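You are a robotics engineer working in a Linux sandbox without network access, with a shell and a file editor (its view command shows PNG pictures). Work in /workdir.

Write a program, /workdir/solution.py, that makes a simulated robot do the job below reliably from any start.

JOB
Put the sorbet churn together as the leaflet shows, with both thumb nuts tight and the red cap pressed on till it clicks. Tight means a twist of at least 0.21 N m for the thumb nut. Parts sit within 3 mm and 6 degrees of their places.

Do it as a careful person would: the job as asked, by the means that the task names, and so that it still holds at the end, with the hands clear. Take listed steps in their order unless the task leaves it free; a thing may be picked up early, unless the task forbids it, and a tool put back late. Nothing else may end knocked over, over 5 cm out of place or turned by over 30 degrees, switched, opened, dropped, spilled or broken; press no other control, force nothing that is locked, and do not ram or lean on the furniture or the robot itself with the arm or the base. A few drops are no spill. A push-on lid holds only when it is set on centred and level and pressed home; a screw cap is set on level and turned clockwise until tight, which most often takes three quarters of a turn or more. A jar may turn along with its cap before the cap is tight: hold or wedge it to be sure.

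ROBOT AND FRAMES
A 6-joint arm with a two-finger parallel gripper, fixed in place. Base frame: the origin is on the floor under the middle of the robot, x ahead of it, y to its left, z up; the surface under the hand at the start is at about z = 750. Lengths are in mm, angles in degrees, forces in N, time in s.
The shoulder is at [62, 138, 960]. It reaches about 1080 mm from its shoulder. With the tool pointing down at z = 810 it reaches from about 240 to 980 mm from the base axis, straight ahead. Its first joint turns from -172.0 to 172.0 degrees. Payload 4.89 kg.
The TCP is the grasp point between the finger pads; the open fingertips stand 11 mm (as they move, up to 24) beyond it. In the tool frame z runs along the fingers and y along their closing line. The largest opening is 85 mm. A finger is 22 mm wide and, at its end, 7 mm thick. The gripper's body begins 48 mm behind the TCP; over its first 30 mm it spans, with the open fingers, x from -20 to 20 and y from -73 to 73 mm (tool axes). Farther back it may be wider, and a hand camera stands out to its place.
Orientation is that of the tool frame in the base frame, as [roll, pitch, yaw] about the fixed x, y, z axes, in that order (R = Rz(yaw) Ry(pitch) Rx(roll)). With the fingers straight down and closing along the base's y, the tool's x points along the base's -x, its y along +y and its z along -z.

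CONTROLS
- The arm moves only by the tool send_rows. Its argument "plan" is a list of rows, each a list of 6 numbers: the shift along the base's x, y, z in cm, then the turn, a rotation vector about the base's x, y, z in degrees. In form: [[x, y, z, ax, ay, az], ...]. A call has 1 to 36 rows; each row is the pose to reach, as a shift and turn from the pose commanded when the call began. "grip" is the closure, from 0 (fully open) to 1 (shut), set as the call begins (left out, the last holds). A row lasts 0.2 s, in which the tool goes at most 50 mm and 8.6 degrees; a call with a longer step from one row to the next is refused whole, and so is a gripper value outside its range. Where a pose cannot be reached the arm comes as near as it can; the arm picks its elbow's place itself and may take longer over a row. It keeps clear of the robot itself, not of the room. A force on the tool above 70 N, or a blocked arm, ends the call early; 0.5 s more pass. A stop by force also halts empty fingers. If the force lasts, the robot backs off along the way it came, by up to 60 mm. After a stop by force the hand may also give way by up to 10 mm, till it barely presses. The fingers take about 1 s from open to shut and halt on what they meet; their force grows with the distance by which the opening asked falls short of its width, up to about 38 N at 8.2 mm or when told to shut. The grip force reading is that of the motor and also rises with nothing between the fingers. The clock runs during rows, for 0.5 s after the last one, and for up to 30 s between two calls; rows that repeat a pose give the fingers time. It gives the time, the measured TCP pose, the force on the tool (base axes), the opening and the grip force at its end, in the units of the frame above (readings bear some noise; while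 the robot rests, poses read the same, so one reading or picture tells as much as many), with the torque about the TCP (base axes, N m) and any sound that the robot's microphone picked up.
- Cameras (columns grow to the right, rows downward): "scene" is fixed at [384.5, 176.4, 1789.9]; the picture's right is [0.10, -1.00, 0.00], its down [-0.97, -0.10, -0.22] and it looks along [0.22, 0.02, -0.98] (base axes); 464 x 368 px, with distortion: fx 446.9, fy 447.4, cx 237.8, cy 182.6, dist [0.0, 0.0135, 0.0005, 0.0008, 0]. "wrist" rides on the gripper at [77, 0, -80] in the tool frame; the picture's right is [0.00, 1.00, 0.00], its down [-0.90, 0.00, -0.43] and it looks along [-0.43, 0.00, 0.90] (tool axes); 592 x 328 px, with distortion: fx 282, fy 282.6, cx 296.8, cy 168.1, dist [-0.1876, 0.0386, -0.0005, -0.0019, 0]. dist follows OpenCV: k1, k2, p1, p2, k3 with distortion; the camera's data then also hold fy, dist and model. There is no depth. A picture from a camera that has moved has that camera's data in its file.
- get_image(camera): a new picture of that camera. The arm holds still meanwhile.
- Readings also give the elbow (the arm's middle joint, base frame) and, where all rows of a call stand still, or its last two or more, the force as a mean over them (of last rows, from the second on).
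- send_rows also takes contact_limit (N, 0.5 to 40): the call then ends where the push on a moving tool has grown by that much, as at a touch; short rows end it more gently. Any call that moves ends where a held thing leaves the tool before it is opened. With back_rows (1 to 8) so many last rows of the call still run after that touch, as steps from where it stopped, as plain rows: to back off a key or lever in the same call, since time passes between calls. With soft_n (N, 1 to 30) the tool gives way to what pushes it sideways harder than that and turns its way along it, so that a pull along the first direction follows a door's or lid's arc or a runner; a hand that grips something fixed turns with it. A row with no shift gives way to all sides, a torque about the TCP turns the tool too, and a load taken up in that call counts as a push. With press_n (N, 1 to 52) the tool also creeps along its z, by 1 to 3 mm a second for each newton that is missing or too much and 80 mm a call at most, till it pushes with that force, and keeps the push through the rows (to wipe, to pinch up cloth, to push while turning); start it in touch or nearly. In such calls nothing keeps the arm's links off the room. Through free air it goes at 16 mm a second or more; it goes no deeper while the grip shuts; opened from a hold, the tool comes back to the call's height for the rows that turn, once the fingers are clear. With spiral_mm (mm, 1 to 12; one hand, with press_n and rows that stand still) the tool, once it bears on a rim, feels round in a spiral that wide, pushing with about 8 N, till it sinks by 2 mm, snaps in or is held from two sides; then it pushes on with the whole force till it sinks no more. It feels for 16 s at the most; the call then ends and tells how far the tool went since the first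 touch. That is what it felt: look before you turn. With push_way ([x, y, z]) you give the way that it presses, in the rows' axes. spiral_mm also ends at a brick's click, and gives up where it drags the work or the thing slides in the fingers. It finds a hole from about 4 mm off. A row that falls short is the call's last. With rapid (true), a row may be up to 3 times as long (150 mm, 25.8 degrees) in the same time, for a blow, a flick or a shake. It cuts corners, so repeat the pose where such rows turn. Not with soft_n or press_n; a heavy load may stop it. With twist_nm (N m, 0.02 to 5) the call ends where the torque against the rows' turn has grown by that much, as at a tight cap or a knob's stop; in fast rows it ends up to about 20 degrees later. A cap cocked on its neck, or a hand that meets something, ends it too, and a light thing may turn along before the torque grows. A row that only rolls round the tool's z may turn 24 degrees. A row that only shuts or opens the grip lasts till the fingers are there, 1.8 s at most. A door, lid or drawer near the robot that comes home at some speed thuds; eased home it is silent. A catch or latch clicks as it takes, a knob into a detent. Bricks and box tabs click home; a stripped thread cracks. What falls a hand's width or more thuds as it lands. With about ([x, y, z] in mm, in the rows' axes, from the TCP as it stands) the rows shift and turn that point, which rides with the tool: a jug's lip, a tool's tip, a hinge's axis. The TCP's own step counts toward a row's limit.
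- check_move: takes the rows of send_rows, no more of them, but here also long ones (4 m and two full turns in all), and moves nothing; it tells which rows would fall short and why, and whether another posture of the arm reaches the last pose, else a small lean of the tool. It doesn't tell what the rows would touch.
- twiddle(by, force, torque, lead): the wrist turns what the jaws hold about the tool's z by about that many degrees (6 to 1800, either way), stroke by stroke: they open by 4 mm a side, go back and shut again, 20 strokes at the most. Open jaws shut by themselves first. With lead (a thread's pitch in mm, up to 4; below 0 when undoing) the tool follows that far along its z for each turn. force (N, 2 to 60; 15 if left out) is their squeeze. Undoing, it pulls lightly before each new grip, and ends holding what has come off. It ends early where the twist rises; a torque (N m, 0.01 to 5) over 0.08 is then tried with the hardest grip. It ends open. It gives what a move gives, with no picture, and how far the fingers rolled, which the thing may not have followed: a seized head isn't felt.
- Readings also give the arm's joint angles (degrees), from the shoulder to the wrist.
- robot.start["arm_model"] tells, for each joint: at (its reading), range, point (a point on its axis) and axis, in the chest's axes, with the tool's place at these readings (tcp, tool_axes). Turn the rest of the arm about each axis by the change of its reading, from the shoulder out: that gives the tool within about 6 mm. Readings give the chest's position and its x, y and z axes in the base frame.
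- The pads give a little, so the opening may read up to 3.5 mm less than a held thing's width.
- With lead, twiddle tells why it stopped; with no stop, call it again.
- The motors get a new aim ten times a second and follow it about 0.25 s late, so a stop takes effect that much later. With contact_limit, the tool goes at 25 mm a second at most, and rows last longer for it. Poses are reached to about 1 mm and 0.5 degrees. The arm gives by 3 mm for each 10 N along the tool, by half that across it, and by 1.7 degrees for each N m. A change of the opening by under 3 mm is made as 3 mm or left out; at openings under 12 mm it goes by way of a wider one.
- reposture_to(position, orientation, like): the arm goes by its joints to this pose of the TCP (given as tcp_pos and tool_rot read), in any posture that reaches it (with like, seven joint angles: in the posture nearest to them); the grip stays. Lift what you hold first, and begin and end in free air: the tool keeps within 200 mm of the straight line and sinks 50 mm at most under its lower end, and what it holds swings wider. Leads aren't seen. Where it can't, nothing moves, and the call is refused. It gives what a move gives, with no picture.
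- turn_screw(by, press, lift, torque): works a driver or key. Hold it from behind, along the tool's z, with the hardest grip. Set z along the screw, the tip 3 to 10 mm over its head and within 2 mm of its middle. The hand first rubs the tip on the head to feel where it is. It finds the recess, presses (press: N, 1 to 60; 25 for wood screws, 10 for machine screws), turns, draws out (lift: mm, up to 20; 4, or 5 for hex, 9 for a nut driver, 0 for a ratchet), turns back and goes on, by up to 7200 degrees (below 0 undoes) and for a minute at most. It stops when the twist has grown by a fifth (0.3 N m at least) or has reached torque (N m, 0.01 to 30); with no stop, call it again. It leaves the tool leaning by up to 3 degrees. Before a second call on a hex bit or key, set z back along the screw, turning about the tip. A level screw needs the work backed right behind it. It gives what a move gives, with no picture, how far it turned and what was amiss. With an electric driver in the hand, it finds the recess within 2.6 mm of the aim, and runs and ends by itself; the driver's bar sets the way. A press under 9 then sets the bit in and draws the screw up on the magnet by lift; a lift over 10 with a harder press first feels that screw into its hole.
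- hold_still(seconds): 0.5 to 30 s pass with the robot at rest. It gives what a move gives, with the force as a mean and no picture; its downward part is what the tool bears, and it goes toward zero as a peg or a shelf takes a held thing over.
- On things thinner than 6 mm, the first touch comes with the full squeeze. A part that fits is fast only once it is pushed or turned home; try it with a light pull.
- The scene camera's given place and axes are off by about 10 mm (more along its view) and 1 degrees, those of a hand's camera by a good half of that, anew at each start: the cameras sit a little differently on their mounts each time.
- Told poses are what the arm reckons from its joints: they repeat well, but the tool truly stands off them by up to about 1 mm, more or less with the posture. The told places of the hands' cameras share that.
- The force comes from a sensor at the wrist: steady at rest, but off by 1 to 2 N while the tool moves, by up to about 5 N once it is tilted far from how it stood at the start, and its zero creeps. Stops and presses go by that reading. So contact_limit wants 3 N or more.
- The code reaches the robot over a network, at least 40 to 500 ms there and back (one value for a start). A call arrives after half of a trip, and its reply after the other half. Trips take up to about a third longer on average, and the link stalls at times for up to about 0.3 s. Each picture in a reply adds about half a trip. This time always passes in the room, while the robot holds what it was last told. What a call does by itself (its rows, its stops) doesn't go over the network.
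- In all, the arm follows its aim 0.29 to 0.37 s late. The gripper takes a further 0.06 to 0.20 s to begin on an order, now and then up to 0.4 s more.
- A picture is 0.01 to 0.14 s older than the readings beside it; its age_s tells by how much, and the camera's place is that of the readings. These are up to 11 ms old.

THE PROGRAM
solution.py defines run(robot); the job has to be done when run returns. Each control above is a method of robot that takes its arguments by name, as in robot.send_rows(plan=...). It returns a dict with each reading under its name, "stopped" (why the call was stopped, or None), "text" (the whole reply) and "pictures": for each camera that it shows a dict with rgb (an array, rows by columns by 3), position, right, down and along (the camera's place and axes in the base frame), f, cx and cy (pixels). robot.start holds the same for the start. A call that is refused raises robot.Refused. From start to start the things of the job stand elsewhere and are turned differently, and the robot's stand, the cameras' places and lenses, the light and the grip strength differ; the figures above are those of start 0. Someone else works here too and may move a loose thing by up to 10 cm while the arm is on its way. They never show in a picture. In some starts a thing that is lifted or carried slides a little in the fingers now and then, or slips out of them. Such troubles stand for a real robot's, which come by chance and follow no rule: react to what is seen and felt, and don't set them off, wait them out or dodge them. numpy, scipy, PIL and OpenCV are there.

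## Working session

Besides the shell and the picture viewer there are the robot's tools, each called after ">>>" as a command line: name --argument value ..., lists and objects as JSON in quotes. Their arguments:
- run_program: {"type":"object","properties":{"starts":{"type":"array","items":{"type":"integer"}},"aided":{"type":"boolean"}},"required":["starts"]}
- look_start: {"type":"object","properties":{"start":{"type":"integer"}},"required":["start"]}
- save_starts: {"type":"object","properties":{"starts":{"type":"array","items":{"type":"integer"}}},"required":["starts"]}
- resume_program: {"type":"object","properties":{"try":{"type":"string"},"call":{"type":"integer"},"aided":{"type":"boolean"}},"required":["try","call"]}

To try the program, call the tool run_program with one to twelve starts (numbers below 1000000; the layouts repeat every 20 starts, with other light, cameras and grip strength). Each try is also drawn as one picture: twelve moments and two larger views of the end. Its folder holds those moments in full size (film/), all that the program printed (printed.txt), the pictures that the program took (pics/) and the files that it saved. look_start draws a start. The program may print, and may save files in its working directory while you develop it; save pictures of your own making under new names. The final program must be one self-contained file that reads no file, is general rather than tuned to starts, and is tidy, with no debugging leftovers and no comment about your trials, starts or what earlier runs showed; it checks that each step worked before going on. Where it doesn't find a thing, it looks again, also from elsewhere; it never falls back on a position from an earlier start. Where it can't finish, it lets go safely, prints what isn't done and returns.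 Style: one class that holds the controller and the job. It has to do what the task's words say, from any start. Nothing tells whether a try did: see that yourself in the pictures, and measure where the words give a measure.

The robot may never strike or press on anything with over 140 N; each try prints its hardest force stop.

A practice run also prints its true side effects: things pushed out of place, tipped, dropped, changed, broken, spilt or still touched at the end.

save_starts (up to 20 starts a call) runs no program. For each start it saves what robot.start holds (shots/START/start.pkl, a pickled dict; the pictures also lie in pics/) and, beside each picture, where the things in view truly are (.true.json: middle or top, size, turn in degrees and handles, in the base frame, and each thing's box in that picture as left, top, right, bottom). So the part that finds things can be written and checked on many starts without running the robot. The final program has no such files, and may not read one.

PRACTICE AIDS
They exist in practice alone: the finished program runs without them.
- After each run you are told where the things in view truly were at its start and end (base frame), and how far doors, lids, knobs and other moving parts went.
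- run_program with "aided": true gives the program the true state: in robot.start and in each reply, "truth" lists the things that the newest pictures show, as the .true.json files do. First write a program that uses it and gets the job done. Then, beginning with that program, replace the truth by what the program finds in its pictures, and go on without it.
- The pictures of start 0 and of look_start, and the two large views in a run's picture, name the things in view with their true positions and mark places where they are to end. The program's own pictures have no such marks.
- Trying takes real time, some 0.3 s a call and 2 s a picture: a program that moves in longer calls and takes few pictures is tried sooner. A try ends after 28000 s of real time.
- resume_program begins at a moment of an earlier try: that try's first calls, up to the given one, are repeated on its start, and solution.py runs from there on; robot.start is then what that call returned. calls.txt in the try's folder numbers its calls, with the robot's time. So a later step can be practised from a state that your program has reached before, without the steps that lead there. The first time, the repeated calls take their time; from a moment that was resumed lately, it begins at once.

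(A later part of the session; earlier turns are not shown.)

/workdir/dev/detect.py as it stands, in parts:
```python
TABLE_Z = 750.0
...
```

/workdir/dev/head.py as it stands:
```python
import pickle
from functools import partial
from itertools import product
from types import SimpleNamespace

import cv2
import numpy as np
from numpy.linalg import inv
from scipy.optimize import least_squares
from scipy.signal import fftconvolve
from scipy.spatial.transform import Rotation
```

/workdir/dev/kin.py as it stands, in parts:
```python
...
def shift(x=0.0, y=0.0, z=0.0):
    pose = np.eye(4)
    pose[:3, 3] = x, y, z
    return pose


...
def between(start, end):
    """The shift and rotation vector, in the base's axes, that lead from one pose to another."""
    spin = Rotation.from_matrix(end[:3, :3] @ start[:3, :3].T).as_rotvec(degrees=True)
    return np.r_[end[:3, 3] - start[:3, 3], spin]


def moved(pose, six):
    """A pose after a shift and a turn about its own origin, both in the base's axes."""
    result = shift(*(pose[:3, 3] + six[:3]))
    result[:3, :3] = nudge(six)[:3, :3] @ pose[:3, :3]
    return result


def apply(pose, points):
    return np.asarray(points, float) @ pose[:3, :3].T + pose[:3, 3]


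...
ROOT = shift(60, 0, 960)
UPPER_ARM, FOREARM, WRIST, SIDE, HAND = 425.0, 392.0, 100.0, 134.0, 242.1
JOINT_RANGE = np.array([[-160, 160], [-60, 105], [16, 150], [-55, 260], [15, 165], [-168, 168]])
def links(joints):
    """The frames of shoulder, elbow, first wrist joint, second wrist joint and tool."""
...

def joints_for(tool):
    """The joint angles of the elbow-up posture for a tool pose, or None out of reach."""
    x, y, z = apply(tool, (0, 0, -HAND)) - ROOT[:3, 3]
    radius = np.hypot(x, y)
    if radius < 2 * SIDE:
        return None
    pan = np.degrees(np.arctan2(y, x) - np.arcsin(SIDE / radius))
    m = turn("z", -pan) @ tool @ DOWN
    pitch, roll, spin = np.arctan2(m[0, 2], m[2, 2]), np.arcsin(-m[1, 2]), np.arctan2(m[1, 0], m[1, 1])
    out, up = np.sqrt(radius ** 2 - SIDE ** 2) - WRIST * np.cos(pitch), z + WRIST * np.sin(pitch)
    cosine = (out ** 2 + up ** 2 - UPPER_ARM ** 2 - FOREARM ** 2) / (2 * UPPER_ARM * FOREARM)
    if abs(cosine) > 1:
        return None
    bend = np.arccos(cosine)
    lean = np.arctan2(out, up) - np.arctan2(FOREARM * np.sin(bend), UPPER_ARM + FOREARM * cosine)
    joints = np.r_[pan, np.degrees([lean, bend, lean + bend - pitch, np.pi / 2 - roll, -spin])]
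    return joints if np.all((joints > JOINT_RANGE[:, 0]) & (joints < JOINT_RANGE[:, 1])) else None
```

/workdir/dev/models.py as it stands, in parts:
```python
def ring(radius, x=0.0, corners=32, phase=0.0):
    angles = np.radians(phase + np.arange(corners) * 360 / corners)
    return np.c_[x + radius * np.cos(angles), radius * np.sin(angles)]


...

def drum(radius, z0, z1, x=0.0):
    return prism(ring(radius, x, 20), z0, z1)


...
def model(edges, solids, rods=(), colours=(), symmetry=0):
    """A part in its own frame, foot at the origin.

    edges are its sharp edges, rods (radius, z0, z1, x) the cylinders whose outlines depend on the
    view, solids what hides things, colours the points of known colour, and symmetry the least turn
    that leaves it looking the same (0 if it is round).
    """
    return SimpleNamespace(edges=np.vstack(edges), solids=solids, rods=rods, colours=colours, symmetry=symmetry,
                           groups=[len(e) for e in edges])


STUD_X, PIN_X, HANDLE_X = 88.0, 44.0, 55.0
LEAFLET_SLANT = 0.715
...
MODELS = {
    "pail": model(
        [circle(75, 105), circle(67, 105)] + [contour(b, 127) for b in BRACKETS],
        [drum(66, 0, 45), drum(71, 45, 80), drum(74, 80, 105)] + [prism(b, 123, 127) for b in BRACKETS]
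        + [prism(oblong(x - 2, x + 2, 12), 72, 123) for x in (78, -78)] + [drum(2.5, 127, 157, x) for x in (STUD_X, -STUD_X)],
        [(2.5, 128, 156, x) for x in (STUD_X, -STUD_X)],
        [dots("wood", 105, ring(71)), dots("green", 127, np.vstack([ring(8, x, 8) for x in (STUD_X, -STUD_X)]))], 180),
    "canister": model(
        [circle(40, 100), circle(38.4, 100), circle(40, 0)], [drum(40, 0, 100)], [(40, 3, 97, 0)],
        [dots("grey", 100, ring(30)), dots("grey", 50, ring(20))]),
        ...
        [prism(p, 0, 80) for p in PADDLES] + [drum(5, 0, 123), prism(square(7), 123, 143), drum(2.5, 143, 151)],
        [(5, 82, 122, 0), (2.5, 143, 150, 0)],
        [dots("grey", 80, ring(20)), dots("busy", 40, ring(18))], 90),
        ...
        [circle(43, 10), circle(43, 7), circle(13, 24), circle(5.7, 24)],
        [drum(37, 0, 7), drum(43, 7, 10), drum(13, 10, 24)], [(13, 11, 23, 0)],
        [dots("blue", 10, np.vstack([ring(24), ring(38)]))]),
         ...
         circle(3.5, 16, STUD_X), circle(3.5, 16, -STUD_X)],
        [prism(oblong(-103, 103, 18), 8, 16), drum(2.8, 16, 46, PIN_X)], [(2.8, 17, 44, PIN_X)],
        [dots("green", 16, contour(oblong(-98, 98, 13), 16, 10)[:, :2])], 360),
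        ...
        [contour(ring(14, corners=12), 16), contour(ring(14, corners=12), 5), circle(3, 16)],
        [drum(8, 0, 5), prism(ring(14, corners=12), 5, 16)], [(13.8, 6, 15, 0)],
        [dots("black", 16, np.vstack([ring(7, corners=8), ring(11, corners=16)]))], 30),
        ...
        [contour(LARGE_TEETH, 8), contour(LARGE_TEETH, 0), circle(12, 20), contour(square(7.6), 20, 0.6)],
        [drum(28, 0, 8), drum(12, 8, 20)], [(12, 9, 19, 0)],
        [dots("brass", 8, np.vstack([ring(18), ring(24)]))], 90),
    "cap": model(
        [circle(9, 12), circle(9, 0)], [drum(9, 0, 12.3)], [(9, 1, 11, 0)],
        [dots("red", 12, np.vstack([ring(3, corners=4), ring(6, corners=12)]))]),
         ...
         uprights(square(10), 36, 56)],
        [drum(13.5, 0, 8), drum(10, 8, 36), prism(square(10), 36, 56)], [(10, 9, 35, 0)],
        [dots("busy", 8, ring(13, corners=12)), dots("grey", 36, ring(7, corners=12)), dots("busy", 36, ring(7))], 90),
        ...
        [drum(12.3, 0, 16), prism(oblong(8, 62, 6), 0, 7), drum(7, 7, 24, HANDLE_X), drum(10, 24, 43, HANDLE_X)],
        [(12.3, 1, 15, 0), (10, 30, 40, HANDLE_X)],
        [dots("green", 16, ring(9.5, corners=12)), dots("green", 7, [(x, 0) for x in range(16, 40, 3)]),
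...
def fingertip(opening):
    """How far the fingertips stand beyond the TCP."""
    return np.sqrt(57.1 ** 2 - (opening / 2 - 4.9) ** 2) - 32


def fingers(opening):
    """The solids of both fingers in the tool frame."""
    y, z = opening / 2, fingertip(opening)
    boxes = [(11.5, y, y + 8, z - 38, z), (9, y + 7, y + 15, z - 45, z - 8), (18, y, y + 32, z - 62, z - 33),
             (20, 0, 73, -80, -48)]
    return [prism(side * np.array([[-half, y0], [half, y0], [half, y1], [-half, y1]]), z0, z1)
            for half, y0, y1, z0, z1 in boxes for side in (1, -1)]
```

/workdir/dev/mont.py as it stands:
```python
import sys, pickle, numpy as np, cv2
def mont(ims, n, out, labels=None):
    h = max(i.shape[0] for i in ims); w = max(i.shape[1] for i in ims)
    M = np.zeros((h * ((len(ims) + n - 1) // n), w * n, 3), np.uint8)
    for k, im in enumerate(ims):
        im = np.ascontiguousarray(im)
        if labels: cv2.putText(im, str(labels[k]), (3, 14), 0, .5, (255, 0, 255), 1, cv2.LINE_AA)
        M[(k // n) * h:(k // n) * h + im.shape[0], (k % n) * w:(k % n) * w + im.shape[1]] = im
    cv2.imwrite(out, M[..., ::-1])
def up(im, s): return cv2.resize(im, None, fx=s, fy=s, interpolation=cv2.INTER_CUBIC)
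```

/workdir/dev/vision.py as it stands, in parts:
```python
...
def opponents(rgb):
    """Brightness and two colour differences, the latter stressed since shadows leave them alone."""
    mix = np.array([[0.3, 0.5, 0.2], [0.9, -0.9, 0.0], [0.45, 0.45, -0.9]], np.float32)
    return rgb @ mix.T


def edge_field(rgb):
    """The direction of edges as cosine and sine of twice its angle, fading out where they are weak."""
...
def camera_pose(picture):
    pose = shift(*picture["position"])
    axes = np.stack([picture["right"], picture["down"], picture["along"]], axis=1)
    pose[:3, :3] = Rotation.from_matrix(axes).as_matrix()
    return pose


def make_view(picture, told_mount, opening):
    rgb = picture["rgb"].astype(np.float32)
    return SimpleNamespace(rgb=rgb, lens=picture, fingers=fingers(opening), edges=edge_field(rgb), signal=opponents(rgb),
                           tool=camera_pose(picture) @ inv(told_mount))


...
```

```bash
cd /workdir/dev; cat vision.py detect.py
```

```text
def project(lens, points):
    """The pixels of points in the camera's frame; those outside the lens's field fall far off."""
    k1, k2, p1, p2, k3 = lens["dist"]
    depth = np.maximum(points[..., 2], 1.0)
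    x, y = points[..., 0] / depth, points[..., 1] / depth
    r2 = x * x + y * y
    radial = np.where(r2 < 3.5, 1 + r2 * (k1 + r2 * (k2 + r2 * k3)), 5.0)
    u = x * radial + 2 * p1 * x * y + p2 * (r2 + 2 * x * x)
    v = y * radial + 2 * p2 * x * y + p1 * (r2 + 2 * y * y)
    return np.stack([lens["f"] * u + lens["cx"], lens["fy"] * v + lens["cy"]], -1)


def sample(image, pixels):
    """The image at a two-dimensional array of pixels."""
    return cv2.remap(image, pixels.astype(np.float32), None, cv2.INTER_LINEAR, borderMode=cv2.BORDER_REPLICATE)


def in_frame(view, pixels, margin=3):
    size = np.array(view.rgb.shape[1::-1])
    return np.all((pixels > margin) & (pixels < size - 1 - margin), axis=-1)


def opponents(rgb):
    """Brightness and two colour differences, the latter stressed since shadows leave them alone."""
    mix = np.array([[0.3, 0.5, 0.2], [0.9, -0.9, 0.0], [0.45, 0.45, -0.9]], np.float32)
    return rgb @ mix.T


def edge_field(rgb):
    """The direction of edges as cosine and sine of twice its angle, fading out where they are weak."""
    image = opponents(cv2.GaussianBlur(rgb, (0, 0), 0.7))
    gx, gy = cv2.Sobel(image, cv2.CV_32F, 1, 0) / 8, cv2.Sobel(image, cv2.CV_32F, 0, 1) / 8
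    xx, yy, xy = (gx * gx).sum(-1), (gy * gy).sum(-1), (gx * gy).sum(-1)
    floor = 3 * np.median(xx + yy) + (0.025 * image[..., 0] + 0.5) ** 2
    return np.dstack([xx - yy, 2 * xy]) / (xx + yy + floor)[..., None]


def camera_pose(picture):
    pose = shift(*picture["position"])
    axes = np.stack([picture["right"], picture["down"], picture["along"]], axis=1)
    pose[:3, :3] = Rotation.from_matrix(axes).as_matrix()
    return pose


def make_view(picture, told_mount, opening):
    rgb = picture["rgb"].astype(np.float32)
    return SimpleNamespace(rgb=rgb, lens=picture, fingers=fingers(opening), edges=edge_field(rgb), signal=opponents(rgb),
                           tool=camera_pose(picture) @ inv(told_mount))


def hidden(points, eye, solids, margin):
    """Which points the solids, grown by the margin, hide from the eye."""
    result = np.zeros(len(points), bool)
    for solid in solids:
        room = solid.faces[:, 3] + margin - points @ solid.faces[:, :3].T
        rate = (eye - points) @ solid.faces[:, :3].T + 1e-9
        enter = np.where(rate < 0, room / rate, 0).max(axis=1)
        leave = np.where(rate > 0, room / rate, 1).min(axis=1)
        result |= enter < leave
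    return result


def unhidden(points, pose, view, mount, others):
    """Which points of a part at this pose neither the fingers nor other parts hide."""
    camera = view.tool @ mount
    seen = in_frame(view, project(view.lens, apply(inv(camera) @ pose, points)))
    for solids, place, margin in [(view.fingers, view.tool, 0.8)] + [(MODELS[n].solids, p, -0.5) for n, p in others]:
        seen &= ~hidden(apply(inv(place) @ pose, points), apply(inv(place), camera[:3, 3]), solids, margin)
    return seen


def visible_edges(part, pose, view, mount, others):
    """The points on a part's edges that a view shows, and the normals of these edges in the picture."""
    to_camera = inv(view.tool @ mount) @ pose
    eye = inv(to_camera)[:3, 3]
    edges = [part.edges]
    for radius, z0, z1, x in part.rods:
        distance, bearing = np.hypot(eye[0] - x, eye[1]), np.arctan2(eye[1], eye[0] - x)
        if distance > radius + 0.12 * (eye[2] - z0):
            angles = bearing + np.array([-1, 1]) * np.arccos(radius / distance)
            edges.append(uprights(np.c_[x + radius * np.cos(angles), radius * np.sin(angles)], z0, z1))
    edges = np.vstack(edges)
    seen = ~hidden(edges[:, :3], eye, part.solids, -0.2) & unhidden(edges[:, :3], pose, view, mount, others)
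    points, directions = edges[seen, :3], edges[seen, 3:]
    along = project(view.lens, apply(to_camera, points + directions)) - project(view.lens, apply(to_camera, points))
    length = np.linalg.norm(along, axis=1)
    long_enough = length > 0.15 * np.median(length) if len(length) else length > 0
    return points[long_enough], (along[:, ::-1] * (1, -1) / (length[:, None] + 1e-9))[long_enough]


def search(part, poses, offsets, views, mount, others=(), blur=1.0):
    """Of these poses, each shifted by each offset, the one whose edges match best, and its score."""
    fields = [cv2.GaussianBlur(view.edges, (0, 0), blur) if blur else view.edges for view in views]
    best = (-1.0, poses[0])
    for pose in poses:
        total, count = np.zeros(len(offsets)), 10
        for view, field in zip(views, fields):
            points, normals = visible_edges(part, pose, view, mount, others)
            if len(points):
                to_camera = inv(view.tool @ mount)
                spots = apply(to_camera @ pose, points) + (offsets @ to_camera[:3, :3].T)[:, None]
                doubled = np.c_[normals[:, 0] ** 2 - normals[:, 1] ** 2, 2 * normals[:, 0] * normals[:, 1]]
                total += np.einsum("knc,nc->k", sample(field, project(view.lens, spots)), doubled)
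                count += len(points)
        if total.max() / count > best[0]:
            best = (total.max() / count, shift(*offsets[total.argmax()]) @ pose)
    return best[1], best[0]


def nearest_edges(view, pixels, normals, reach):
    """How far along each normal the picture's edge lies, in pixels, and how clear it is (0 to 1)."""
    steps = np.arange(-2 * reach - 1, 2 * reach + 1.1, 0.5)
    line = pixels[:, None] + normals[:, None] * steps[:, None]
    aside = (normals[:, ::-1] * (1, -1))[:, None]
    profile = sum(sample(view.signal, line + k * aside) for k in (-1, 0, 1)) / 3
    slope = np.linalg.norm(profile[:, 3:] - profile[:, :-3], axis=2) / 1.5
    steps = steps[:-3] + 0.75
    left, middle, right = slope[:, :-2], slope[:, 1:-1], slope[:, 2:]
    merit = np.where((middle >= left) & (middle > right), middle, 0) * np.exp(-0.5 * (steps[1:-1] / reach) ** 2)
    at = np.arange(len(pixels)), merit.argmax(axis=1)
    fraction = (left[at] - right[at]) / np.minimum(left[at] - 2 * middle[at] + right[at], -1e-6) / 2
    floor = 0.04 * profile[..., 0].mean(axis=1) + 2
    return steps[1:-1][at[1]] + 0.5 * np.clip(fraction, -0.5, 0.5), merit[at] ** 2 / (merit[at] ** 2 + floor ** 2)


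def fit(items, views, mount, others=(), mount_spread=(0,) * 6):
    """Fits the poses of parts, and with mount_spread the camera's mount too, to the edges in the views.

    Each item is (model, pose, spread); a spread tells how far the pose may be off along and about its own
    axes (mm, degrees). Returns the poses, the mount, and for each part the share of its edges found in place.
    """
    scale = np.array([spread for _, _, spread in items] + [mount_spread], float)
    state, shares = np.zeros(scale.shape), np.zeros(len(items))
    for reach in (2.5, 2.0, 1.5, 1.2, 1.0, 1.0):
        rows, gaps, weights, owners = [], [], [], []
        for (k, (part, start, _)), view in product(enumerate(items), views):
            def pixels_at(state):
                to_camera = inv(view.tool @ mount @ nudge(state[-1] * scale[-1])) @ start @ nudge(state[k] * scale[k])
                return project(view.lens, apply(to_camera, points))

            points, normals = visible_edges(part, start @ nudge(state[k] * scale[k]), view, mount @ nudge(state[-1] * scale[-1]),
                                            [(name, pose) for name, pose in others if pose is not start])
            if len(points):
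                pixels, slopes = pixels_at(state), np.zeros((len(points), *state.shape))
                for owner, axis in product((k, -1), range(6)):
                    if scale[owner, axis]:
                        trial = state.copy()
                        trial[owner, axis] += 0.01
                        slopes[:, owner, axis] = np.sum((pixels_at(trial) - pixels) * normals, axis=1) / 0.01
                gap, clear = nearest_edges(view, pixels, normals, reach)
                rows.append(slopes.reshape(len(points), -1))
                gaps.append(gap)
                weights.append(clear)
                owners.append(np.full(len(points), k))
        if not rows:
            break
        rows, gaps, weights, owners = (np.concatenate(pieces) for pieces in (rows, gaps, weights, owners))
        step = np.zeros(state.size)
        for _ in range(4):
            weighted = rows.T * weights / (1 + ((gaps - rows @ step) / (0.5 * reach)) ** 2)
            step = np.linalg.solve(weighted @ rows + np.eye(state.size), weighted @ gaps - state.ravel())
        state += step.reshape(state.shape)
        in_place = weights * (np.abs(gaps - rows @ step) < 0.8)
        shares = np.bincount(owners, in_place, len(items)) / (np.bincount(owners, minlength=len(items)) + 10)
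    changes = [nudge(six) for six in state * scale]
    return [start @ change for (_, start, _), change in zip(items, changes)], mount @ changes[-1], shares


def refine(part, pose, spread, views, mount, others=()):
    """One part's fitted pose, and the share of its edges found in place."""
    poses, _, shares = fit([(part, pose, np.multiply(spread, (1, 1, 1, 1, 1, part.symmetry > 0)))], views, mount, others)
    return poses[0], shares[0]
TABLE_Z = 750.0
HUES = {"wood": (0.30, -0.37, 0.13), "green": (-0.5, -0.24, 0.22), "blue": (-0.48, 0.31, 0.2),
        "brass": (0.26, -0.85, 0.25), "red": (1.05, -0.05, 0.4), "grey": (0.0, 0.02, 0.12)}


def likeness(colour, rgb, level):
    """How well pixels fit a named colour (0 to 1) in a picture of this general brightness."""
    if colour == "busy":
        return cv2.GaussianBlur(np.linalg.norm(edge_field(rgb), axis=2), (0, 0), 1.5)
    logs = np.log(rgb + 12)
    red, blue, width = HUES.get(colour, HUES["grey"])
    off = (logs[..., 0] - logs[..., 1] - red) ** 2 + (logs[..., 2] - logs[..., 1] - blue) ** 2
    fit = np.exp(-0.5 * off / width ** 2)
    if colour == "black":
        fit *= np.clip((np.log(level + 12) - logs[..., 1] - 0.2) / 0.35, 0, 1)
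    return fit


def colour_match(part, pose, views, mount, others=()):
    """The mean fit of a part's colours at this pose."""
    fits = []
    for view in views:
        to_camera = inv(view.tool @ mount) @ pose
        for colour, points in part.colours:
            seen = unhidden(points, pose, view, mount, others) & ~hidden(points, inv(to_camera)[:3, 3], part.solids, -1.5)
            if colour != "busy" and seen.any():
                pixels = project(view.lens, apply(to_camera, points[seen]))
                fits += list(likeness(colour, sample(view.rgb, pixels[None]), np.median(view.rgb))[0])
    return np.sum(fits) / (len(fits) + 2)


def uncovered(view, mount, others):
    """A mask of the pixels that show neither the fingers nor the given parts."""
    mask = np.ones(view.rgb.shape[:2], np.float32)
    for solids, pose in [(view.fingers, view.tool)] + [(MODELS[name].solids, pose) for name, pose in others]:
        for solid in solids:
            a, b = solid.corners[:, None, None], solid.corners[None, :, None]
            filled = (a + (b - a) * np.linspace(0, 1, 5 if len(a) > 8 else 20)[:, None]).reshape(-1, 3)
            points = apply(inv(view.tool @ mount) @ pose, filled)
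            points = points[np.hypot(points[:, 0], points[:, 1]) < 1.85 * points[:, 2]]
            if len(points) > 2:
                cv2.fillConvexPoly(mask, cv2.convexHull(project(view.lens, points).round().astype(np.int32)), 0)
    mask[[0, -1]] = mask[:, [0, -1]] = 0
    return cv2.erode(mask, np.ones((5, 5)))


def candidates(part, views, mount, others, count=6, cell=2.0):
    """The likeliest poses of a part that stands on the table, from level maps merged over the views."""
    grid = np.mgrid[330:1130:cell, -350:850:cell].transpose(1, 2, 0).astype(np.float32)
    masks = [uncovered(view, mount, others) for view in views]

    def merged(z, feature):
        points = np.dstack([grid, np.full(grid.shape[:2], TABLE_Z + z, np.float32)])
        total, weights = 0.0, 0.15
        for view, mask in zip(views, masks):
            inside = apply(inv(view.tool @ mount), points).astype(np.float32)
            pixels = project(view.lens, inside)
            weight = (sample(mask, pixels) * np.clip(350 / np.linalg.norm(inside, axis=2), 0, 1.2) ** 2)[..., None]
            total = total + weight * np.atleast_3d(feature(sample(view.rgb, pixels), np.median(view.rgb)))
            weights = weights + weight
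        return total / weights

    level = part.edges[(part.edges[:, 5] == 0) & (part.edges[:, 2] > 0)]
    edge_terms, colour_terms = [], []
    for z in set(level[:, 2]):
        layer = cv2.GaussianBlur(merged(z, lambda rgb, _: edge_field(rgb)), (0, 0), 0.6)
        rows = level[level[:, 2] == z]
        edge_terms.append((layer[..., 0] + 1j * layer[..., 1], rows[:, 0] + 1j * rows[:, 1], rows[:, 3] + 1j * rows[:, 4]))
    for colour, points in part.colours:
        colour_terms.append((merged(points[0, 2], partial(likeness, colour))[..., 0], points[:, 0] + 1j * points[:, 1]))

    def score(turns, gather):
        """The match, averaged over turns that are given as complex factors."""
        edges = sum(gather(layer, np.outer(turns, places), np.outer(turns, ways) ** 2) for layer, places, ways in edge_terms)
        colours = sum(gather(layer, np.outer(turns, places), 1 / len(places)) for layer, places in colour_terms)
        return (edges / len(level) / len(turns) + 0.1) * (colours / len(colour_terms) / len(turns)) ** 2

    def steps(places):
        return np.round(np.stack([places.real.ravel(), places.imag.ravel()]) / cell).astype(int)

    def everywhere(layer, places, weights):
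        half = np.abs(steps(places)).max()
        kernel = np.zeros((2 * half + 1,) * 2, complex)
        np.add.at(kernel, tuple(half - steps(places)), np.ravel(weights))
        return fftconvolve(layer, kernel, "same").real

    def at_likely(layer, places, weights):
        cells = np.ravel_multi_index(likely[:, :, None] + steps(places)[:, None], layer.shape, mode="clip")
        return np.sum(layer.ravel()[cells] * np.ravel(weights), axis=1).real

    yaws = np.arange(0, max(part.symmetry, 1), np.degrees(3 / np.hypot(level[:, 0], level[:, 1]).max()))
    turns = np.exp(1j * np.radians(yaws))
    overall = score(turns, everywhere)
    likely = np.array(np.unravel_index(np.argsort(-overall, axis=None)[:1500], overall.shape))
    scores = np.array([score([one], at_likely) for one in turns])
    spots, best, poses = grid[tuple(likely)], scores.max(axis=0), []
    while len(poses) < count and best.max() > 0:
        k = best.argmax()
        poses.append(shift(*spots[k], TABLE_Z) @ turn("z", yaws[scores[:, k].argmax()]))
        best[np.linalg.norm(spots - spots[k], axis=1) < 22] = 0
    return poses


def offset_grid(reach, step):
    return np.array([(x, y, 0.0) for x in np.arange(-reach, reach + 1e-6, step) for y in np.arange(-reach, reach + 1e-6, step)])


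def settle_pose(part, pose, views, mount, others, reach=4.0, swing=6.0):
    """The best pose on the same level within reach (mm) and swing (degrees), with its edge and colour match."""
    size = np.hypot(part.edges[:, 0], part.edges[:, 1]).max()
    step = min(np.degrees(1.2 / size), 4.0)
    half = round(min(swing, part.symmetry / 2) / step)
    poses = [pose @ turn("z", k * step) for k in range(-half, half + 1)]
    pose, _ = search(part, poses, offset_grid(reach, 1.0), views, mount, others)
    pose, share = refine(part, pose, (2, 2, 0, 0, 0, 4), views, mount, others)
    return pose, share, colour_match(part, pose, views, mount, others)


def feature_rays(views):
    """For pairs of views, the rays in the camera's frame of the spots that look alike in both."""
    sift, found, pairs = cv2.SIFT_create(contrastThreshold=0.02, enable_precise_upscale=True), [], []
    for view in views:
        spots, looks = sift.detectAndCompute(view.signal[..., 0].astype(np.uint8), None)
        if len(spots) < 5:
            continue
        lens = view.lens
        matrix = np.array([[lens["f"], 0, lens["cx"]], [0, lens["fy"], lens["cy"]], [0, 0, 1]])
        flat = cv2.undistortPointsIter(np.array([[spot.pt] for spot in spots]), matrix, np.array(lens["dist"], float),
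                                       None, None, (cv2.TERM_CRITERIA_COUNT, 20, 0))[:, 0]
        rays = np.c_[flat, np.ones(len(flat))] / np.sqrt(1 + np.sum(flat ** 2, axis=1))[:, None]
        for other, other_rays, other_looks in found:
            alike = np.array([(a.queryIdx, a.trainIdx) for a, b in cv2.BFMatcher().knnMatch(looks, other_looks, 2)
                              if a.distance < 0.75 * b.distance])
            if len(alike) and np.linalg.norm(between(view.tool, other.tool)[:3]) > 40:
                pairs.append((view, rays[alike[:, 0]], other, other_rays[alike[:, 1]]))
        found.append((view, rays, looks))
    return pairs


def crossings(pairs, mount):
    """Where the paired rays come nearest, and by what angle (radians) they miss each other."""
    points, misses = [], []
    for view, rays, other, other_rays in pairs:
        first, second = view.tool @ mount, other.tool @ mount
        a, b, base = rays @ first[:3, :3].T, other_rays @ second[:3, :3].T, second[:3, 3] - first[:3, 3]
        across, plane_a, plane_b = np.cross(a, b), np.cross(base, a), np.cross(base, b)
        points.append(first[:3, 3] + a * (np.sum(plane_b * across, 1) / (np.sum(across ** 2, 1) + 1e-12))[:, None])
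        misses.append(across @ base / np.sqrt(np.sum(plane_a ** 2 + plane_b ** 2, 1)))
    return np.vstack(points), np.concatenate(misses)


def rough_mount(pairs, told):
    """The camera's mount that makes the paired rays meet."""
    def residuals(six):
        return np.r_[300 * crossings(pairs, told @ nudge(six))[1], six / (12, 12, 12, 2, 2, 2)]

    six = np.zeros(6)
    for scale in (3.0, 1.0, 0.5):
        six = least_squares(residuals, six, loss="cauchy", f_scale=scale).x
    return told @ nudge(six)


def find_leaflet(pairs, views, mount):
    """The pose of the leaflet, the slanted face that holds most of the matched spots; or None."""
    points, misses = crossings(pairs, mount)
    points = points[(np.abs(misses) < 0.005) & (points[:, 2] > TABLE_Z + 8) & (points[:, 2] < TABLE_Z + 270)]
    most, pose = 20, None
    for yaw in np.arange(-45, 45.1, 0.5):
        local = apply(turn("z", -yaw), points)
        feet = local[:, 0] - LEAFLET_SLANT * (local[:, 2] - TABLE_Z)
        close = np.abs(feet[:, None] - feet) < 5
        if len(points) and close.sum(axis=1).max() > most:
            on = close[close.sum(axis=1).argmax()]
            most, pose = on.sum(), turn("z", yaw) @ shift(np.median(feet[on]), np.median(local[on, 1]), TABLE_Z) @ turn("x", 90)
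    if pose is None:
        return None
    offsets = np.array([(x, 0, z) for x in np.arange(-12, 12.1, 2) for z in np.arange(-160, 160.1, 2)]) @ pose[:3, :3].T
    return search(MODELS["leaflet"], [pose @ turn("y", a) for a in np.arange(-3, 3.1, 0.75)], offsets, views, mount, blur=1.5)[0]
```

```bash
cd /workdir/dev; cat lib.py arm2.py t4.py; tail -40 ../solution.py
```

```text
import os, sys, json, glob, time
D = os.path.dirname(os.path.abspath(__file__))
for f in ('head', 'kin', 'models', 'vision', 'detect', 'plan'):
    if os.path.exists(f'{D}/{f}.py'): exec(compile(open(f'{D}/{f}.py').read(), f'{D}/{f}.py', 'exec'))
from mont import mont, up
from tri import loadpics
NAMES = {'churn pail': 'pail', 'churn canister': 'canister', 'churn dasher': 'dasher', 'canister lid': 'lid', 'gear bridge': 'bridge', 'thumb nut': 'nut', 'shaft cap': 'cap', 'churn crank': 'crank', 'large gear': 'large gear', 'small gear': 'small gear', 'leaflet': 'leaflet'}
TOLD = shift(77, 0, -79.4); _a = np.radians(25.45)
TOLD[:3, :3] = np.array([[0, 1, 0], [-np.cos(_a), 0, -np.sin(_a)], [-np.sin(_a), 0, np.cos(_a)]]).T
def truth(start):
    seen = {}
    for c in ('scene', 'wrist'):
        for t in json.load(open(f'{D}/../shots/{start % 20}/pics/000_{c}.true.json'))['things']:
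            seen[(t['name'], tuple(t['centre']))] = t
    return [(NAMES[t['name']], tpose(t)) for t in seen.values()]
def tpose(t):
    p = shift(*t['centre'][:2], t['foot_top_z'][0]) @ turn('z', t['yaw'])
    return p @ shift(-26.5) if t['name'] == 'churn crank' else p
def overlay(view, mount, items, others=(), size=None, out=400):
    px = []
    for name, pose in items:
        pts, _ = visible_edges(MODELS[name] if isinstance(name, str) else name, pose, view, mount, others)
        px.append(project(view.lens, apply(inv(view.tool @ mount) @ pose, pts)))
    px = np.vstack(px)
    c = (px.min(0) + px.max(0)) / 2 if len(px) else np.array([296, 164]); size = size or (max(np.ptp(px, axis=0)) + 24 if len(px) else 300)
    s = out / size; M = np.array([[-s, 0, out / 2 + s * c[0]], [0, -s, out / 2 + s * c[1]]])
    im = cv2.warpAffine(view.rgb, M, (out, out), flags=cv2.INTER_CUBIC).clip(0, 255).astype(np.uint8)
    for q in px @ M[:, :2].T + M[:, 2]: cv2.circle(im, (int(q[0] * 16), int(q[1] * 16)), 14, (255, 0, 255), -1, cv2.LINE_AA, 4)
    return im
def fmt(p):
    return np.r_[p[:3, 3], Rotation.from_matrix(p[:3, :3]).as_euler('xyz', degrees=True)].round(2)
np.set_printoptions(suppress=True, linewidth=200)
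class Arm:
    def __init__(s, robot):
        s.r = robot; s.last = robot.start; s.log = []; s.sync()
    def measured(s):
        T = shift(*s.last['tcp_pos']); T[:3, :3] = Rotation.from_euler('xyz', s.last['tool_rot'], degrees=True).as_matrix(); return T
    def sync(s): s.aim = s.measured()
    def send(s, poses, **kw):
        for i in range(0, len(poses), 20 if len(poses) > 36 else 36):
            ch = poses[i:i + (20 if len(poses) > 36 else 36)]
            s.last = s.r.send_rows(plan=[[float(x) for x in between(s.aim, p) * [.1, .1, .1, 1, 1, 1]] for p in ch], **kw)
            if s.last['stopped']:
                print('stopped:', s.last['stopped']); s.sync(); return s.last
            s.aim = ch[-1]
        return s.last
    def line(s, T, step=35, astep=8, hold=0, **kw):
        d = between(s.aim, T); n = max(1, int(np.ceil(max(np.linalg.norm(d[:3]) / step, np.linalg.norm(d[3:]) / astep))))
        return s.send([moved(s.aim, d * (i + 1) / n) for i in range(n)] + [T] * hold, **kw)
    def joint(s, T, **kw):
        a, b = joints_for(s.aim), joints_for(T)
        assert b is not None, 'unreachable'
        n = 1
        while True:
            P = [s.aim] + [links(a + (b - a) * (i + 1) / n)[-1] for i in range(n)]
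            D = np.array([between(p, q) for p, q in zip(P, P[1:])])
            if np.linalg.norm(D[:, :3], axis=1).max() < 42 and np.linalg.norm(D[:, 3:], axis=1).max() < 8.2: break
            n += 1
        return s.send(P[1:], **kw)
    def over(s, T, z=1000):
        A = s.aim.copy(); B = T.copy()
        if A[2, 3] < z: A[2, 3] = z; s.line(A)
        B[2, 3] = max(z, B[2, 3]); s.joint(B)
        return s.line(T, hold=1)
    def snap(s, tag='', cam='wrist'):
        r = s.r.get_image(camera=cam); s.log.append((tag, dict(r))); return r
    def save(s, name='log.pkl'): pickle.dump(s.log, open(name, 'wb'))
def campose(tgt, yaw, tilt, d):
    R = turn('z', yaw) @ turn('y', 25.3 - tilt) @ DOWN
    return shift(*tgt) @ R @ shift(*(-np.array([77, 0, -80.]) - d * np.array([-.4273, 0, .904])))
from lib import *
ims=[]
for st in (1,6,16,7):
    P=loadpics(f'../runs/006_start{st}')[1:]; V=[make_view(p,TOLD,85) for p in P]
    t=time.time(); pairs=feature_rays(V); mount=rough_mount(pairs,TOLD); lf=find_leaflet(pairs,V,mount)
    print('==',st,between(TOLD,mount).round(2),fmt(lf),round(time.time()-t,1))
    ims+=[overlay(V[k],mount,[('leaflet',lf)]) for k in (5,6)]
    TR=truth(st); others=[('leaflet',lf)]; out=[]
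    for n in ('pail','bridge','lid','large gear','crank','cap','canister','dasher','nut','nut','small gear'):
        t=time.time(); C=candidates(MODELS[n],V,mount,others,2); t1=time.time()-t
        R=[settle_pose(MODELS[n],c,V,mount,others) for c in C]
        err=lambda p:min([(np.linalg.norm(p[:2,3]-q[:2,3]).round(1),wrap(yaw_of(p)-yaw_of(q),MODELS[n].symmetry or 1).round(1)) for m,q in TR if m==n])
        b=max(R,key=lambda r:r[1]*r[2]); out.append(f'{n} {err(b[0])[0]} e{b[1]:.2f} {time.time()-t:.0f}s')
        others.append((n,b[0]))
        if n=='lid':
            t=time.time()
            for _ in range(2):
                ps,mount,sh=fit([(MODELS[m],p,(3,3,0,0,0,2)) for m,p in others[1:]],V,mount,others,(4,4,4,.5,.5,.5))
                others[1:]=[(m,p) for (m,_),p in zip(others[1:],ps)]
            print(between(TOLD,mount).round(2),sh.round(2),time.time()-t)
    print(', '.join(out))
mont(ims,4,'../pics/a.png')
    def measured(s):
        T = shift(*s.last['tcp_pos']); T[:3, :3] = Rotation.from_euler('xyz', s.last['tool_rot'], degrees=True).as_matrix(); return T
    def sync(s): s.aim = s.measured()
    def send(s, poses, **kw):
        for i in range(0, len(poses), 20 if len(poses) > 36 else 36):
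            ch = poses[i:i + (20 if len(poses) > 36 else 36)]
            s.last = s.r.send_rows(plan=[[float(x) for x in between(s.aim, p) * [.1, .1, .1, 1, 1, 1]] for p in ch], **kw)
            if s.last['stopped']:
                print('stopped:', s.last['stopped']); s.sync(); return s.last
            s.aim = ch[-1]
        return s.last
    def line(s, T, step=35, astep=8, hold=0, **kw):
        d = between(s.aim, T); n = max(1, int(np.ceil(max(np.linalg.norm(d[:3]) / step, np.linalg.norm(d[3:]) / astep))))
        return s.send([moved(s.aim, d * (i + 1) / n) for i in range(n)] + [T] * hold, **kw)
    def joint(s, T, **kw):
        a, b = joints_for(s.aim), joints_for(T)
        assert b is not None, 'unreachable'
        n = 1
        while True:
            P = [s.aim] + [links(a + (b - a) * (i + 1) / n)[-1] for i in range(n)]
            D = np.array([between(p, q) for p, q in zip(P, P[1:])])
            if np.linalg.norm(D[:, :3], axis=1).max() < 42 and np.linalg.norm(D[:, 3:], axis=1).max() < 8.2: break
            n += 1
        return s.send(P[1:], **kw)
    def over(s, T, z=1000):
        A = s.aim.copy(); B = T.copy()
        if A[2, 3] < z: A[2, 3] = z; s.line(A)
        B[2, 3] = max(z, B[2, 3]); s.joint(B)
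        return s.line(T, hold=1)
    def snap(s, tag='', cam='wrist'):
        r = s.r.get_image(camera=cam); s.log.append((tag, dict(r))); return r
    def save(s, name='log.pkl'): pickle.dump(s.log, open(name, 'wb'))
def campose(tgt, yaw, tilt, d):
    R = turn('z', yaw) @ turn('y', 25.3 - tilt) @ DOWN
    return shift(*tgt) @ R @ shift(*(-np.array([77, 0, -80.]) - d * np.array([-.4273, 0, .904])))
SURVEY = [(470, -60, 1040, 0), (480, 250, 1040, 0), (440, 560, 1040, 10), (640, 520, 1040, 30), (730, 330, 1050, 90), (700, 200, 1040, 0), (760, 150, 1050, -90), (700, -60, 1040, 0)]
def run(robot):
    a = Arm(robot)
    for x, y, z, yaw in SURVEY:
        a.joint(shift(x, y, z) @ turn('z', yaw) @ DOWN); a.line(a.aim); a.snap('s')
```

View /workdir/start0/pics/000_scene.png

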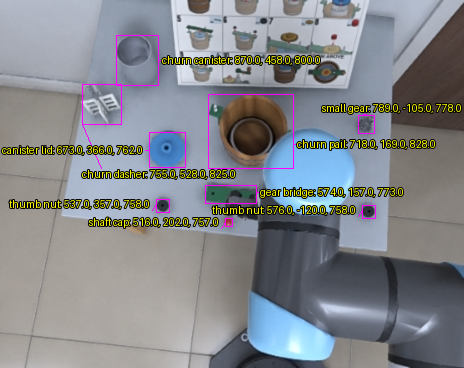

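```bash
cd /workdir; ls pics runs/006_start1 runs/006_start1/*; cat shots/0/pics/000_scene.true.json | head -80; cat dev/tri.py | head -30
```

```text
runs/006_start1/calls.txt
runs/006_start1/film.png
runs/006_start1/printed.txt
runs/006_start1/solution.py

pics:
a.png
b.png
c.png
d.png
m_scene0.png
m_scene1.png
m_wrist0.png
m_wrist1.png

runs/006_start1:
calls.txt
film
film.png
pics
printed.txt
solution.py

runs/006_start1/film:
00_0s.png
01_6s.png
02_6s.png
03_11s.png
04_11s.png
05_17s.png
06_17s.png
07_22s.png
08_22s.png
09_30s.png
10_30s.png
11_32s.png

runs/006_start1/pics:
000_scene.json
000_scene.png
000_wrist.json
000_wrist.png
003_wrist.json
003_wrist.png
007_wrist.json
007_wrist.png
011_wrist.json
011_wrist.png
014_wrist.json
014_wrist.png
018_wrist.json
018_wrist.png
022_wrist.json
022_wrist.png
025_wrist.json
025_wrist.png
029_wrist.json
029_wrist.png
{"time_s": 0.0, "things": [{"name": "churn pail", "centre": [718.0, 169.0, 828.0], "size": [200.0, 150.0, 157.0], "yaw": -103.0, "tilt": 0, "foot_top_z": [750.0, 907.0], "box": [208, 94, 293, 168]}, {"name": "churn canister", "centre": [870.0, 458.0, 800.0], "size": [80.0, 80.0, 100.0], "yaw": 85.0, "tilt": 0, "foot_top_z": [750.0, 850.0], "box": [116, 35, 158, 85]}, {"name": "churn dasher", "centre": [755.0, 528.0, 825.0], "size": [72.0, 72.0, 151.0], "yaw": -158.0, "tilt": 0, "foot_top_z": [750.0, 901.0], "box": [82, 84, 121, 124]}, {"name": "canister lid", "centre": [673.0, 366.0, 762.0], "size": [86.0, 86.0, 24.0], "yaw": 34.0, "tilt": 0, "foot_top_z": [750.0, 774.0], "box": [149, 132, 185, 167]}, {"name": "gear bridge", "centre": [574.0, 157.0, 773.0], "size": [206.0, 36.0, 46.0], "yaw": -92.0, "tilt": 0, "foot_top_z": [750.0, 796.0], "box": [205, 185, 256, 203]}, {"name": "large gear", "centre": [682.0,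 -49.0, 760.0], "size": [64.0, 64.0, 20.0], "yaw": 3.0, "tilt": 0, "foot_top_z": [750.0, 770.0]}, {"name": "small gear", "centre": [789.0, -105.0, 778.0], "size": [33.0, 33.0, 56.0], "yaw": -37.0, "tilt": 0, "foot_top_z": [750.0, 806.0], "box": [358, 115, 374, 133]}, {"name": "churn crank", "centre": [592.0, -31.0, 772.0], "size": [78.0, 25.0, 44.0], "yaw": 3.0, "tilt": 0, "foot_top_z": [750.0, 794.0]}, {"name": "thumb nut", "centre": [537.0, 357.0, 758.0], "size": [28.0, 28.0, 16.0], "yaw": -152.0, "tilt": 0, "foot_top_z": [750.0, 766.0], "box": [156, 199, 169, 212]}, {"name": "thumb nut", "centre": [576.0, -120.0, 758.0], "size": [28.0, 28.0, 16.0], "yaw": -70.0, "tilt": 0, "foot_top_z": [750.0, 766.0], "box": [362, 205, 375, 218]}, {"name": "shaft cap", "centre": [516.0, 202.0, 757.0], "size": [18.0, 18.0, 14.0], "yaw": 96.0, "tilt": 0, "foot_top_z": [750.0, 764.0], "box": [225, 218, 232, 226]}]}import sys, pickle, numpy as np, cv2
from scipy.spatial.transform import Rotation as Rot
from scipy.optimize import least_squares
def cam(pic, m=np.zeros(6)):
    R = np.stack([pic['right'], pic['down'], pic['along']], 1); u, _, v = np.linalg.svd(R); R = u @ v
    return R @ Rot.from_rotvec(m[3:], degrees=True).as_matrix(), np.array(pic['position']) + R @ m[:3]
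def K(pic): return np.array([[pic['f'], 0, pic['cx']], [0, pic['fy'], pic['cy']], [0, 0, 1.]])
def rays(pic, uv):
    x = cv2.undistortPointsIter(np.array(uv, float).reshape(-1, 1, 2), K(pic), np.array(pic['dist']), None, None, (3, 30, 1e-9)).reshape(-1, 2)
    x = np.c_[x, np.ones(len(x))]; return x / np.linalg.norm(x, axis=1)[:, None]
def proj(pic, P, m):
    R, p = cam(pic, m); Q = (np.asarray(P, float).reshape(-1, 3) - p) @ R
    return cv2.projectPoints(Q, np.zeros(3), np.zeros(3), K(pic), np.array(pic['dist']))[0].reshape(-1, 2)
def siftcal(pics):
    s = cv2.SIFT_create(contrastThreshold=.02, enable_precise_upscale=True); F = []
    for p in pics:
        k, d = s.detectAndCompute(cv2.cvtColor(p['rgb'], cv2.COLOR_RGB2GRAY), None); F.append((np.array([x.pt for x in k]), d))
    M = []
    for i in range(len(pics)):
        for j in range(i):
            mm = [a for a, b in cv2.BFMatcher().knnMatch(F[i][1], F[j][1], 2) if a.distance < .7 * b.distance]
            if not mm: continue
            a = F[i][0][[x.queryIdx for x in mm]]; b = F[j][0][[x.trainIdx for x in mm]]
            k = np.linalg.norm(a - b, axis=1) > 4
            if k.sum() and np.linalg.norm(pics[i]['position'] - pics[j]['position']) > 20: M.append((i, j, rays(pics[i], a[k]), rays(pics[j], b[k])))
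    def res(m):
        C = [cam(p, m) for p in pics]; r = []
        for i, j, a, b in M:
            A = a @ C[i][0].T; B = b @ C[j][0].T; t = C[j][1] - C[i][1]; t /= np.linalg.norm(t)
            n1 = np.cross(t, A); n2 = np.cross(t, B)
```

```bash
cd /workdir/dev; mkdir -p old; cp *.py old/
python3 - <<'E'
import re
m=open('models.py').read()
m=m.replace('''def drum(radius''','''def placed(solid, pose):
    normals = solid.faces[:, :3] @ pose[:3, :3].T
    return SimpleNamespace(faces=np.c_[normals, solid.faces[:, 3] + normals @ pose[:3, 3]], corners=apply(pose, solid.corners))


def drum(radius''')
m=m.replace("rods (radius, z0, z1, x)","rods (radius, z0, z1, x, y)")
m=m.replace("(2.5, 128, 156, x)","(2.5, 128, 156, x, 0)").replace("(40, 3, 97, 0)","(40, 3, 97, 0, 0)").replace("(5, 82, 122, 0), (2.5, 143, 150, 0)","(5, 82, 122, 0, 0), (2.5, 143, 150, 0, 0)")
m=m.replace("(13, 11, 23, 0)","(13, 11, 23, 0, 0)").replace("(2.8, 17, 44, PIN_X)","(2.8, 17, 44, PIN_X, 0)").replace("(13.8, 6, 15, 0)","(13.8, 6, 15, 0, 0)").replace("(12, 9, 19, 0)","(12, 9, 19, 0, 0)")
m=m.replace("(9, 1, 11, 0)","(9, 1, 11, 0, 0)").replace("(10, 9, 35, 0)","(10, 9, 35, 0, 0)").replace("(12.3, 1, 15, 0), (10, 30, 40, HANDLE_X)","(12.3, 1, 15, 0, 0), (10, 30, 40, HANDLE_X, 0)")
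m=m.replace('''STUD_X, PIN_X''','''def combined(members):
    """One model of upright parts that are given as (model, pose)."""
    return model([np.c_[apply(pose, part.edges[:, :3]), part.edges[:, 3:] @ pose[:3, :3].T] for part, pose in members],
                 [placed(solid, pose) for part, pose in members for solid in part.solids],
                 [(radius, z0 + pose[2, 3], z1 + pose[2, 3], *apply(pose, (x, y, 0))[:2])
                  for part, pose in members for radius, z0, z1, x, y in part.rods],
                 [(colour, apply(pose, points)) for part, pose in members for colour, points in part.colours], 180)


STUD_X, PIN_X''',1)
open('models.py','w').write(m)
v=open('vision.py').read()
v=v.replace('''    for radius, z0, z1, x in part.rods:
        distance, bearing = np.hypot(eye[0] - x, eye[1]), np.arctan2(eye[1], eye[0] - x)''','''    for radius, z0, z1, x, y in part.rods:
        distance, bearing = np.hypot(eye[0] - x, eye[1] - y), np.arctan2(eye[1] - y, eye[0] - x)''')
v=v.replace("np.c_[x + radius * np.cos(angles), radius * np.sin(angles)]","np.c_[x + radius * np.cos(angles), y + radius * np.sin(angles)]")
v=v.replace('''def make_view(picture, told_mount, opening):
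    rgb = picture["rgb"].astype(np.float32)
    return SimpleNamespace(rgb=rgb, lens=picture, fingers=fingers(opening), edges=edge_field(rgb), signal=opponents(rgb),
                           tool=camera_pose(picture) @ inv(told_mount))''','''def make_view(picture, tool, opening):
    """A picture of the wrist camera; hand lists the solids that ride along in front of it."""
    rgb = picture["rgb"].astype(np.float32)
    return SimpleNamespace(rgb=rgb, lens=picture, tool=tool, hand=fingers(opening), edges=edge_field(rgb), signal=opponents(rgb))''')
v=v.replace("view.fingers","view.hand")
open('vision.py','w').write(v)
d=open('detect.py').read().replace("view.fingers","view.hand"); open('detect.py','w').write(d)
E
cat > plan.py <<'E'
def beads(start, end, radius):
    """Balls along a line, as rows of middle and radius."""
    count = int(np.linalg.norm(np.subtract(end, start)) / radius) + 2
    return np.c_[np.linspace(start, end, count), np.full(count, radius)]


def carried(pose, balls):
    return np.c_[apply(pose, balls[:, :3]), balls[:, 3]]


@lru_cache
def hand_balls(opening):
    """Balls that fill the gripper and its camera, in the tool frame."""
    y, z = opening / 2, fingertip(opening)
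    finger = np.vstack([beads((x, y + 3.75, z - 3.75), (x, y + 3.75, z - 37), 3.75) for x in (-7.3, 0, 7.3)]
                       + [beads((x, y + 7.5, z - 20), (x, y + 24, z - 51), 7.5) for x in (-4, 4)]
                       + [beads((x, y + 24, z - 51), (x, 60, -85), 9) for x in (-5, 5)]
                       + [beads((x, y + 8, z - 46), (x, 13, -77), 7) for x in (-12, 12)])
    return np.vstack([finger, finger * (1, -1, 1, 1), beads((0, -35, -80), (0, 35, -80), 20),
                      np.c_[ring(25, corners=10), np.tile((-93, 13), (10, 1))], beads((0, 0, -115), (0, 0, -295), 44),
                      beads((50, 0, -118), (78, 0, -97), 24)] + [beads((-42, y, -87), (-42, y, -107), 18) for y in (-10, 10)])


FOREARM_BALLS = beads((0, 0, 0), (0, 0, FOREARM), 52)
WRIST_BALLS = np.vstack([beads((0, 0, 0), (0, SIDE, 0), 48), beads((-20, SIDE, 0), (WRIST, SIDE, 0), 48)])


def part_balls(part):
    points = np.vstack([part.edges[::4, :3]] + [solid.corners for solid in part.solids])
    return np.c_[points, np.zeros(len(points))]


def gap(balls, things):
    """The least distance between the balls and things that are given as (kind, pose)."""
    least = np.inf
    for kind, pose in things:
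        points = apply(inv(pose), balls[:, :3])
        near = np.linalg.norm(points, axis=1) - balls[:, 3] < MODELS[kind].size + 50
        for solid in MODELS[kind].solids if near.any() else ():
            over = points[near] @ solid.faces[:, :3].T - solid.faces[:, 3]
            aside, along = np.maximum(over[:, :-2].max(axis=1), 0), np.maximum(over[:, -2:].max(axis=1), 0)
            least = min(least, np.min(np.hypot(aside, along) + np.minimum(over.max(axis=1), 0) - balls[near, 3]))
    return least


def clearance(tool, load, things):
    """How far the arm, with these balls on its tool, keeps from the things; -inf out of reach."""
    joints = joints_for(tool)
    if joints is None:
        return -np.inf
    _, elbow, pitch, _, _ = links(joints)
    balls = np.vstack([carried(tool, load), carried(elbow, FOREARM_BALLS), carried(pitch, WRIST_BALLS)])
    if np.min(balls[:, 2] - balls[:, 3]) < TABLE_Z - 1:
        return -1.0
    return min(gap(balls, things), 50.0)


def raised(pose, height):
    return shift(z=height) @ pose


def straight(start, end, step):
    """The poses of a straight move in steps of at most that many mm, or a quarter as many degrees."""
    way = between(start, end)
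    count = int(max(np.linalg.norm(way[:3]), 4 * np.linalg.norm(way[3:])) / step) + 1
    return [moved(start, way * (k + 1) / count) for k in range(count)]


def by_joints(start, end):
    """The poses of a move that turns all joints evenly, in steps that fit a row."""
    first, last = joints_for(start, slack=6), joints_for(end, slack=6)
    count = int(np.linalg.norm(between(start, end)[:3]) / 40) + 1
    while True:
        poses = [links(first + (last - first) * k / count)[-1] for k in range(1, count)] + [end]
        steps = np.array([between(a, b) for a, b in zip([start] + poses, poses)])
        if np.linalg.norm(steps[:, :3], axis=1).max() < 40 and np.linalg.norm(steps[:, 3:], axis=1).max() < 8:
            return poses
        count += 1 + count // 8


def lifted_to(pose, load, level, draw_in):
    """A reachable pose whose load clears a level, drawn in toward the arm's root by at least so much."""
    balls = carried(pose, load)
    pose = raised(pose, max(0.0, level - np.min(balls[:, 2] - balls[:, 3])))
    inward = ROOT[:2, 3] - pose[:2, 3]
    options = (shift(*inward / np.linalg.norm(inward) * way) @ pose for way in np.arange(draw_in, 300, 15))
    return next((option for option in options if joints_for(option) is not None), None)


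def route(start, end, load, things):
    """The poses of a path that keeps well clear of the things, or None."""
    wanted = min(25.0, clearance(end, load, things) - 2)
    near = np.linalg.norm(between(start, end)[:2]) < 100
    levels = [0] * near + [TABLE_Z + height for height in (175, 210, 250, 290)]
    best = (0.0, None)
    for draw_in, level in product((0, 60, 150), levels):
        stations = [start, lifted_to(start, load, level, draw_in), lifted_to(end, load, level, draw_in), end]
        if any(station is None for station in stations):
            continue
        poses = [pose for a, b in zip(stations, stations[1:]) if not np.allclose(a, b) for pose in by_joints(a, b)] or [end]
        room = min(clearance(pose, load, things) for pose in poses)
        if room >= wanted:
            return poses
        best = max(best, (room, poses), key=lambda option: option[0])
    return best[1]
E
python3 - <<'E'
k=open('/workdir/dev/kin.py').read()
k=k.replace('def joints_for(tool):','def joints_for(tool, slack=0.0):').replace('np.all((joints > JOINT_RANGE[:, 0]) & (joints < JOINT_RANGE[:, 1]))','np.all((joints + slack > JOINT_RANGE[:, 0]) & (joints - slack < JOINT_RANGE[:, 1]))')
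open('/workdir/dev/kin.py','w').write(k)
m=open('/workdir/dev/models.py').read()
m=m.replace('''    return SimpleNamespace(edges=np.vstack(edges), solids=solids, rods=rods, colours=colours, symmetry=symmetry,
''','''    size = max(np.linalg.norm(solid.corners, axis=1).max() for solid in solids)
    return SimpleNamespace(edges=np.vstack(edges), solids=solids, rods=rods, colours=colours, symmetry=symmetry, size=size,
''')
open('/workdir/dev/models.py','w').write(m)
h=open('/workdir/dev/head.py').read().replace('import partial','import lru_cache, partial').replace('import pickle\n','')
open('/workdir/dev/head.py','w').write(h)
E
cat /workdir/runs/006_start1/calls.txt | head -8; python3 -c "
import pickle;d=pickle.load(open('/workdir/shots/0/start.pkl','rb'));print({k:(v if k not in('pictures','arm_model','text') else '..') for k,v in d.items()})"; nproc
```

```text
1 1.5 s send_rows
2 2.5 s send_rows
3 2.8 s get_image
4 5.6 s send_rows
5 6.6 s send_rows
6 6.9 s get_image
7 9.8 s send_rows
8 10.8 s send_rows
{'stopped': None, 'text': '..', 'time': 0.0, 'tcp_pos': [484.9, 128.9, 1131.0], 'tool_rot': [179.9, -0.1, -180.0], 'ft_force': [0.0, 0.0, 0.0], 'ft_torque': [0.0, 0.0, 0.0], 'grip_width': 85.2, 'grip_force': 0.0, 'joint angles': [-0.7, -9.2, 0.0, 100.1, 90.8, 90.0, -0.7], 'elbow': [-8.1, 7.9, 1379.9], 'chest position': [-0.0, 0.1, 960.1], 'chest axes': [[1.0, 0.0, 0.0], [0.0, 1.0, 0.0], [0.0, 0.0, 1.0]], 'pictures': '..', 'arm_model': '..'}
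2
```

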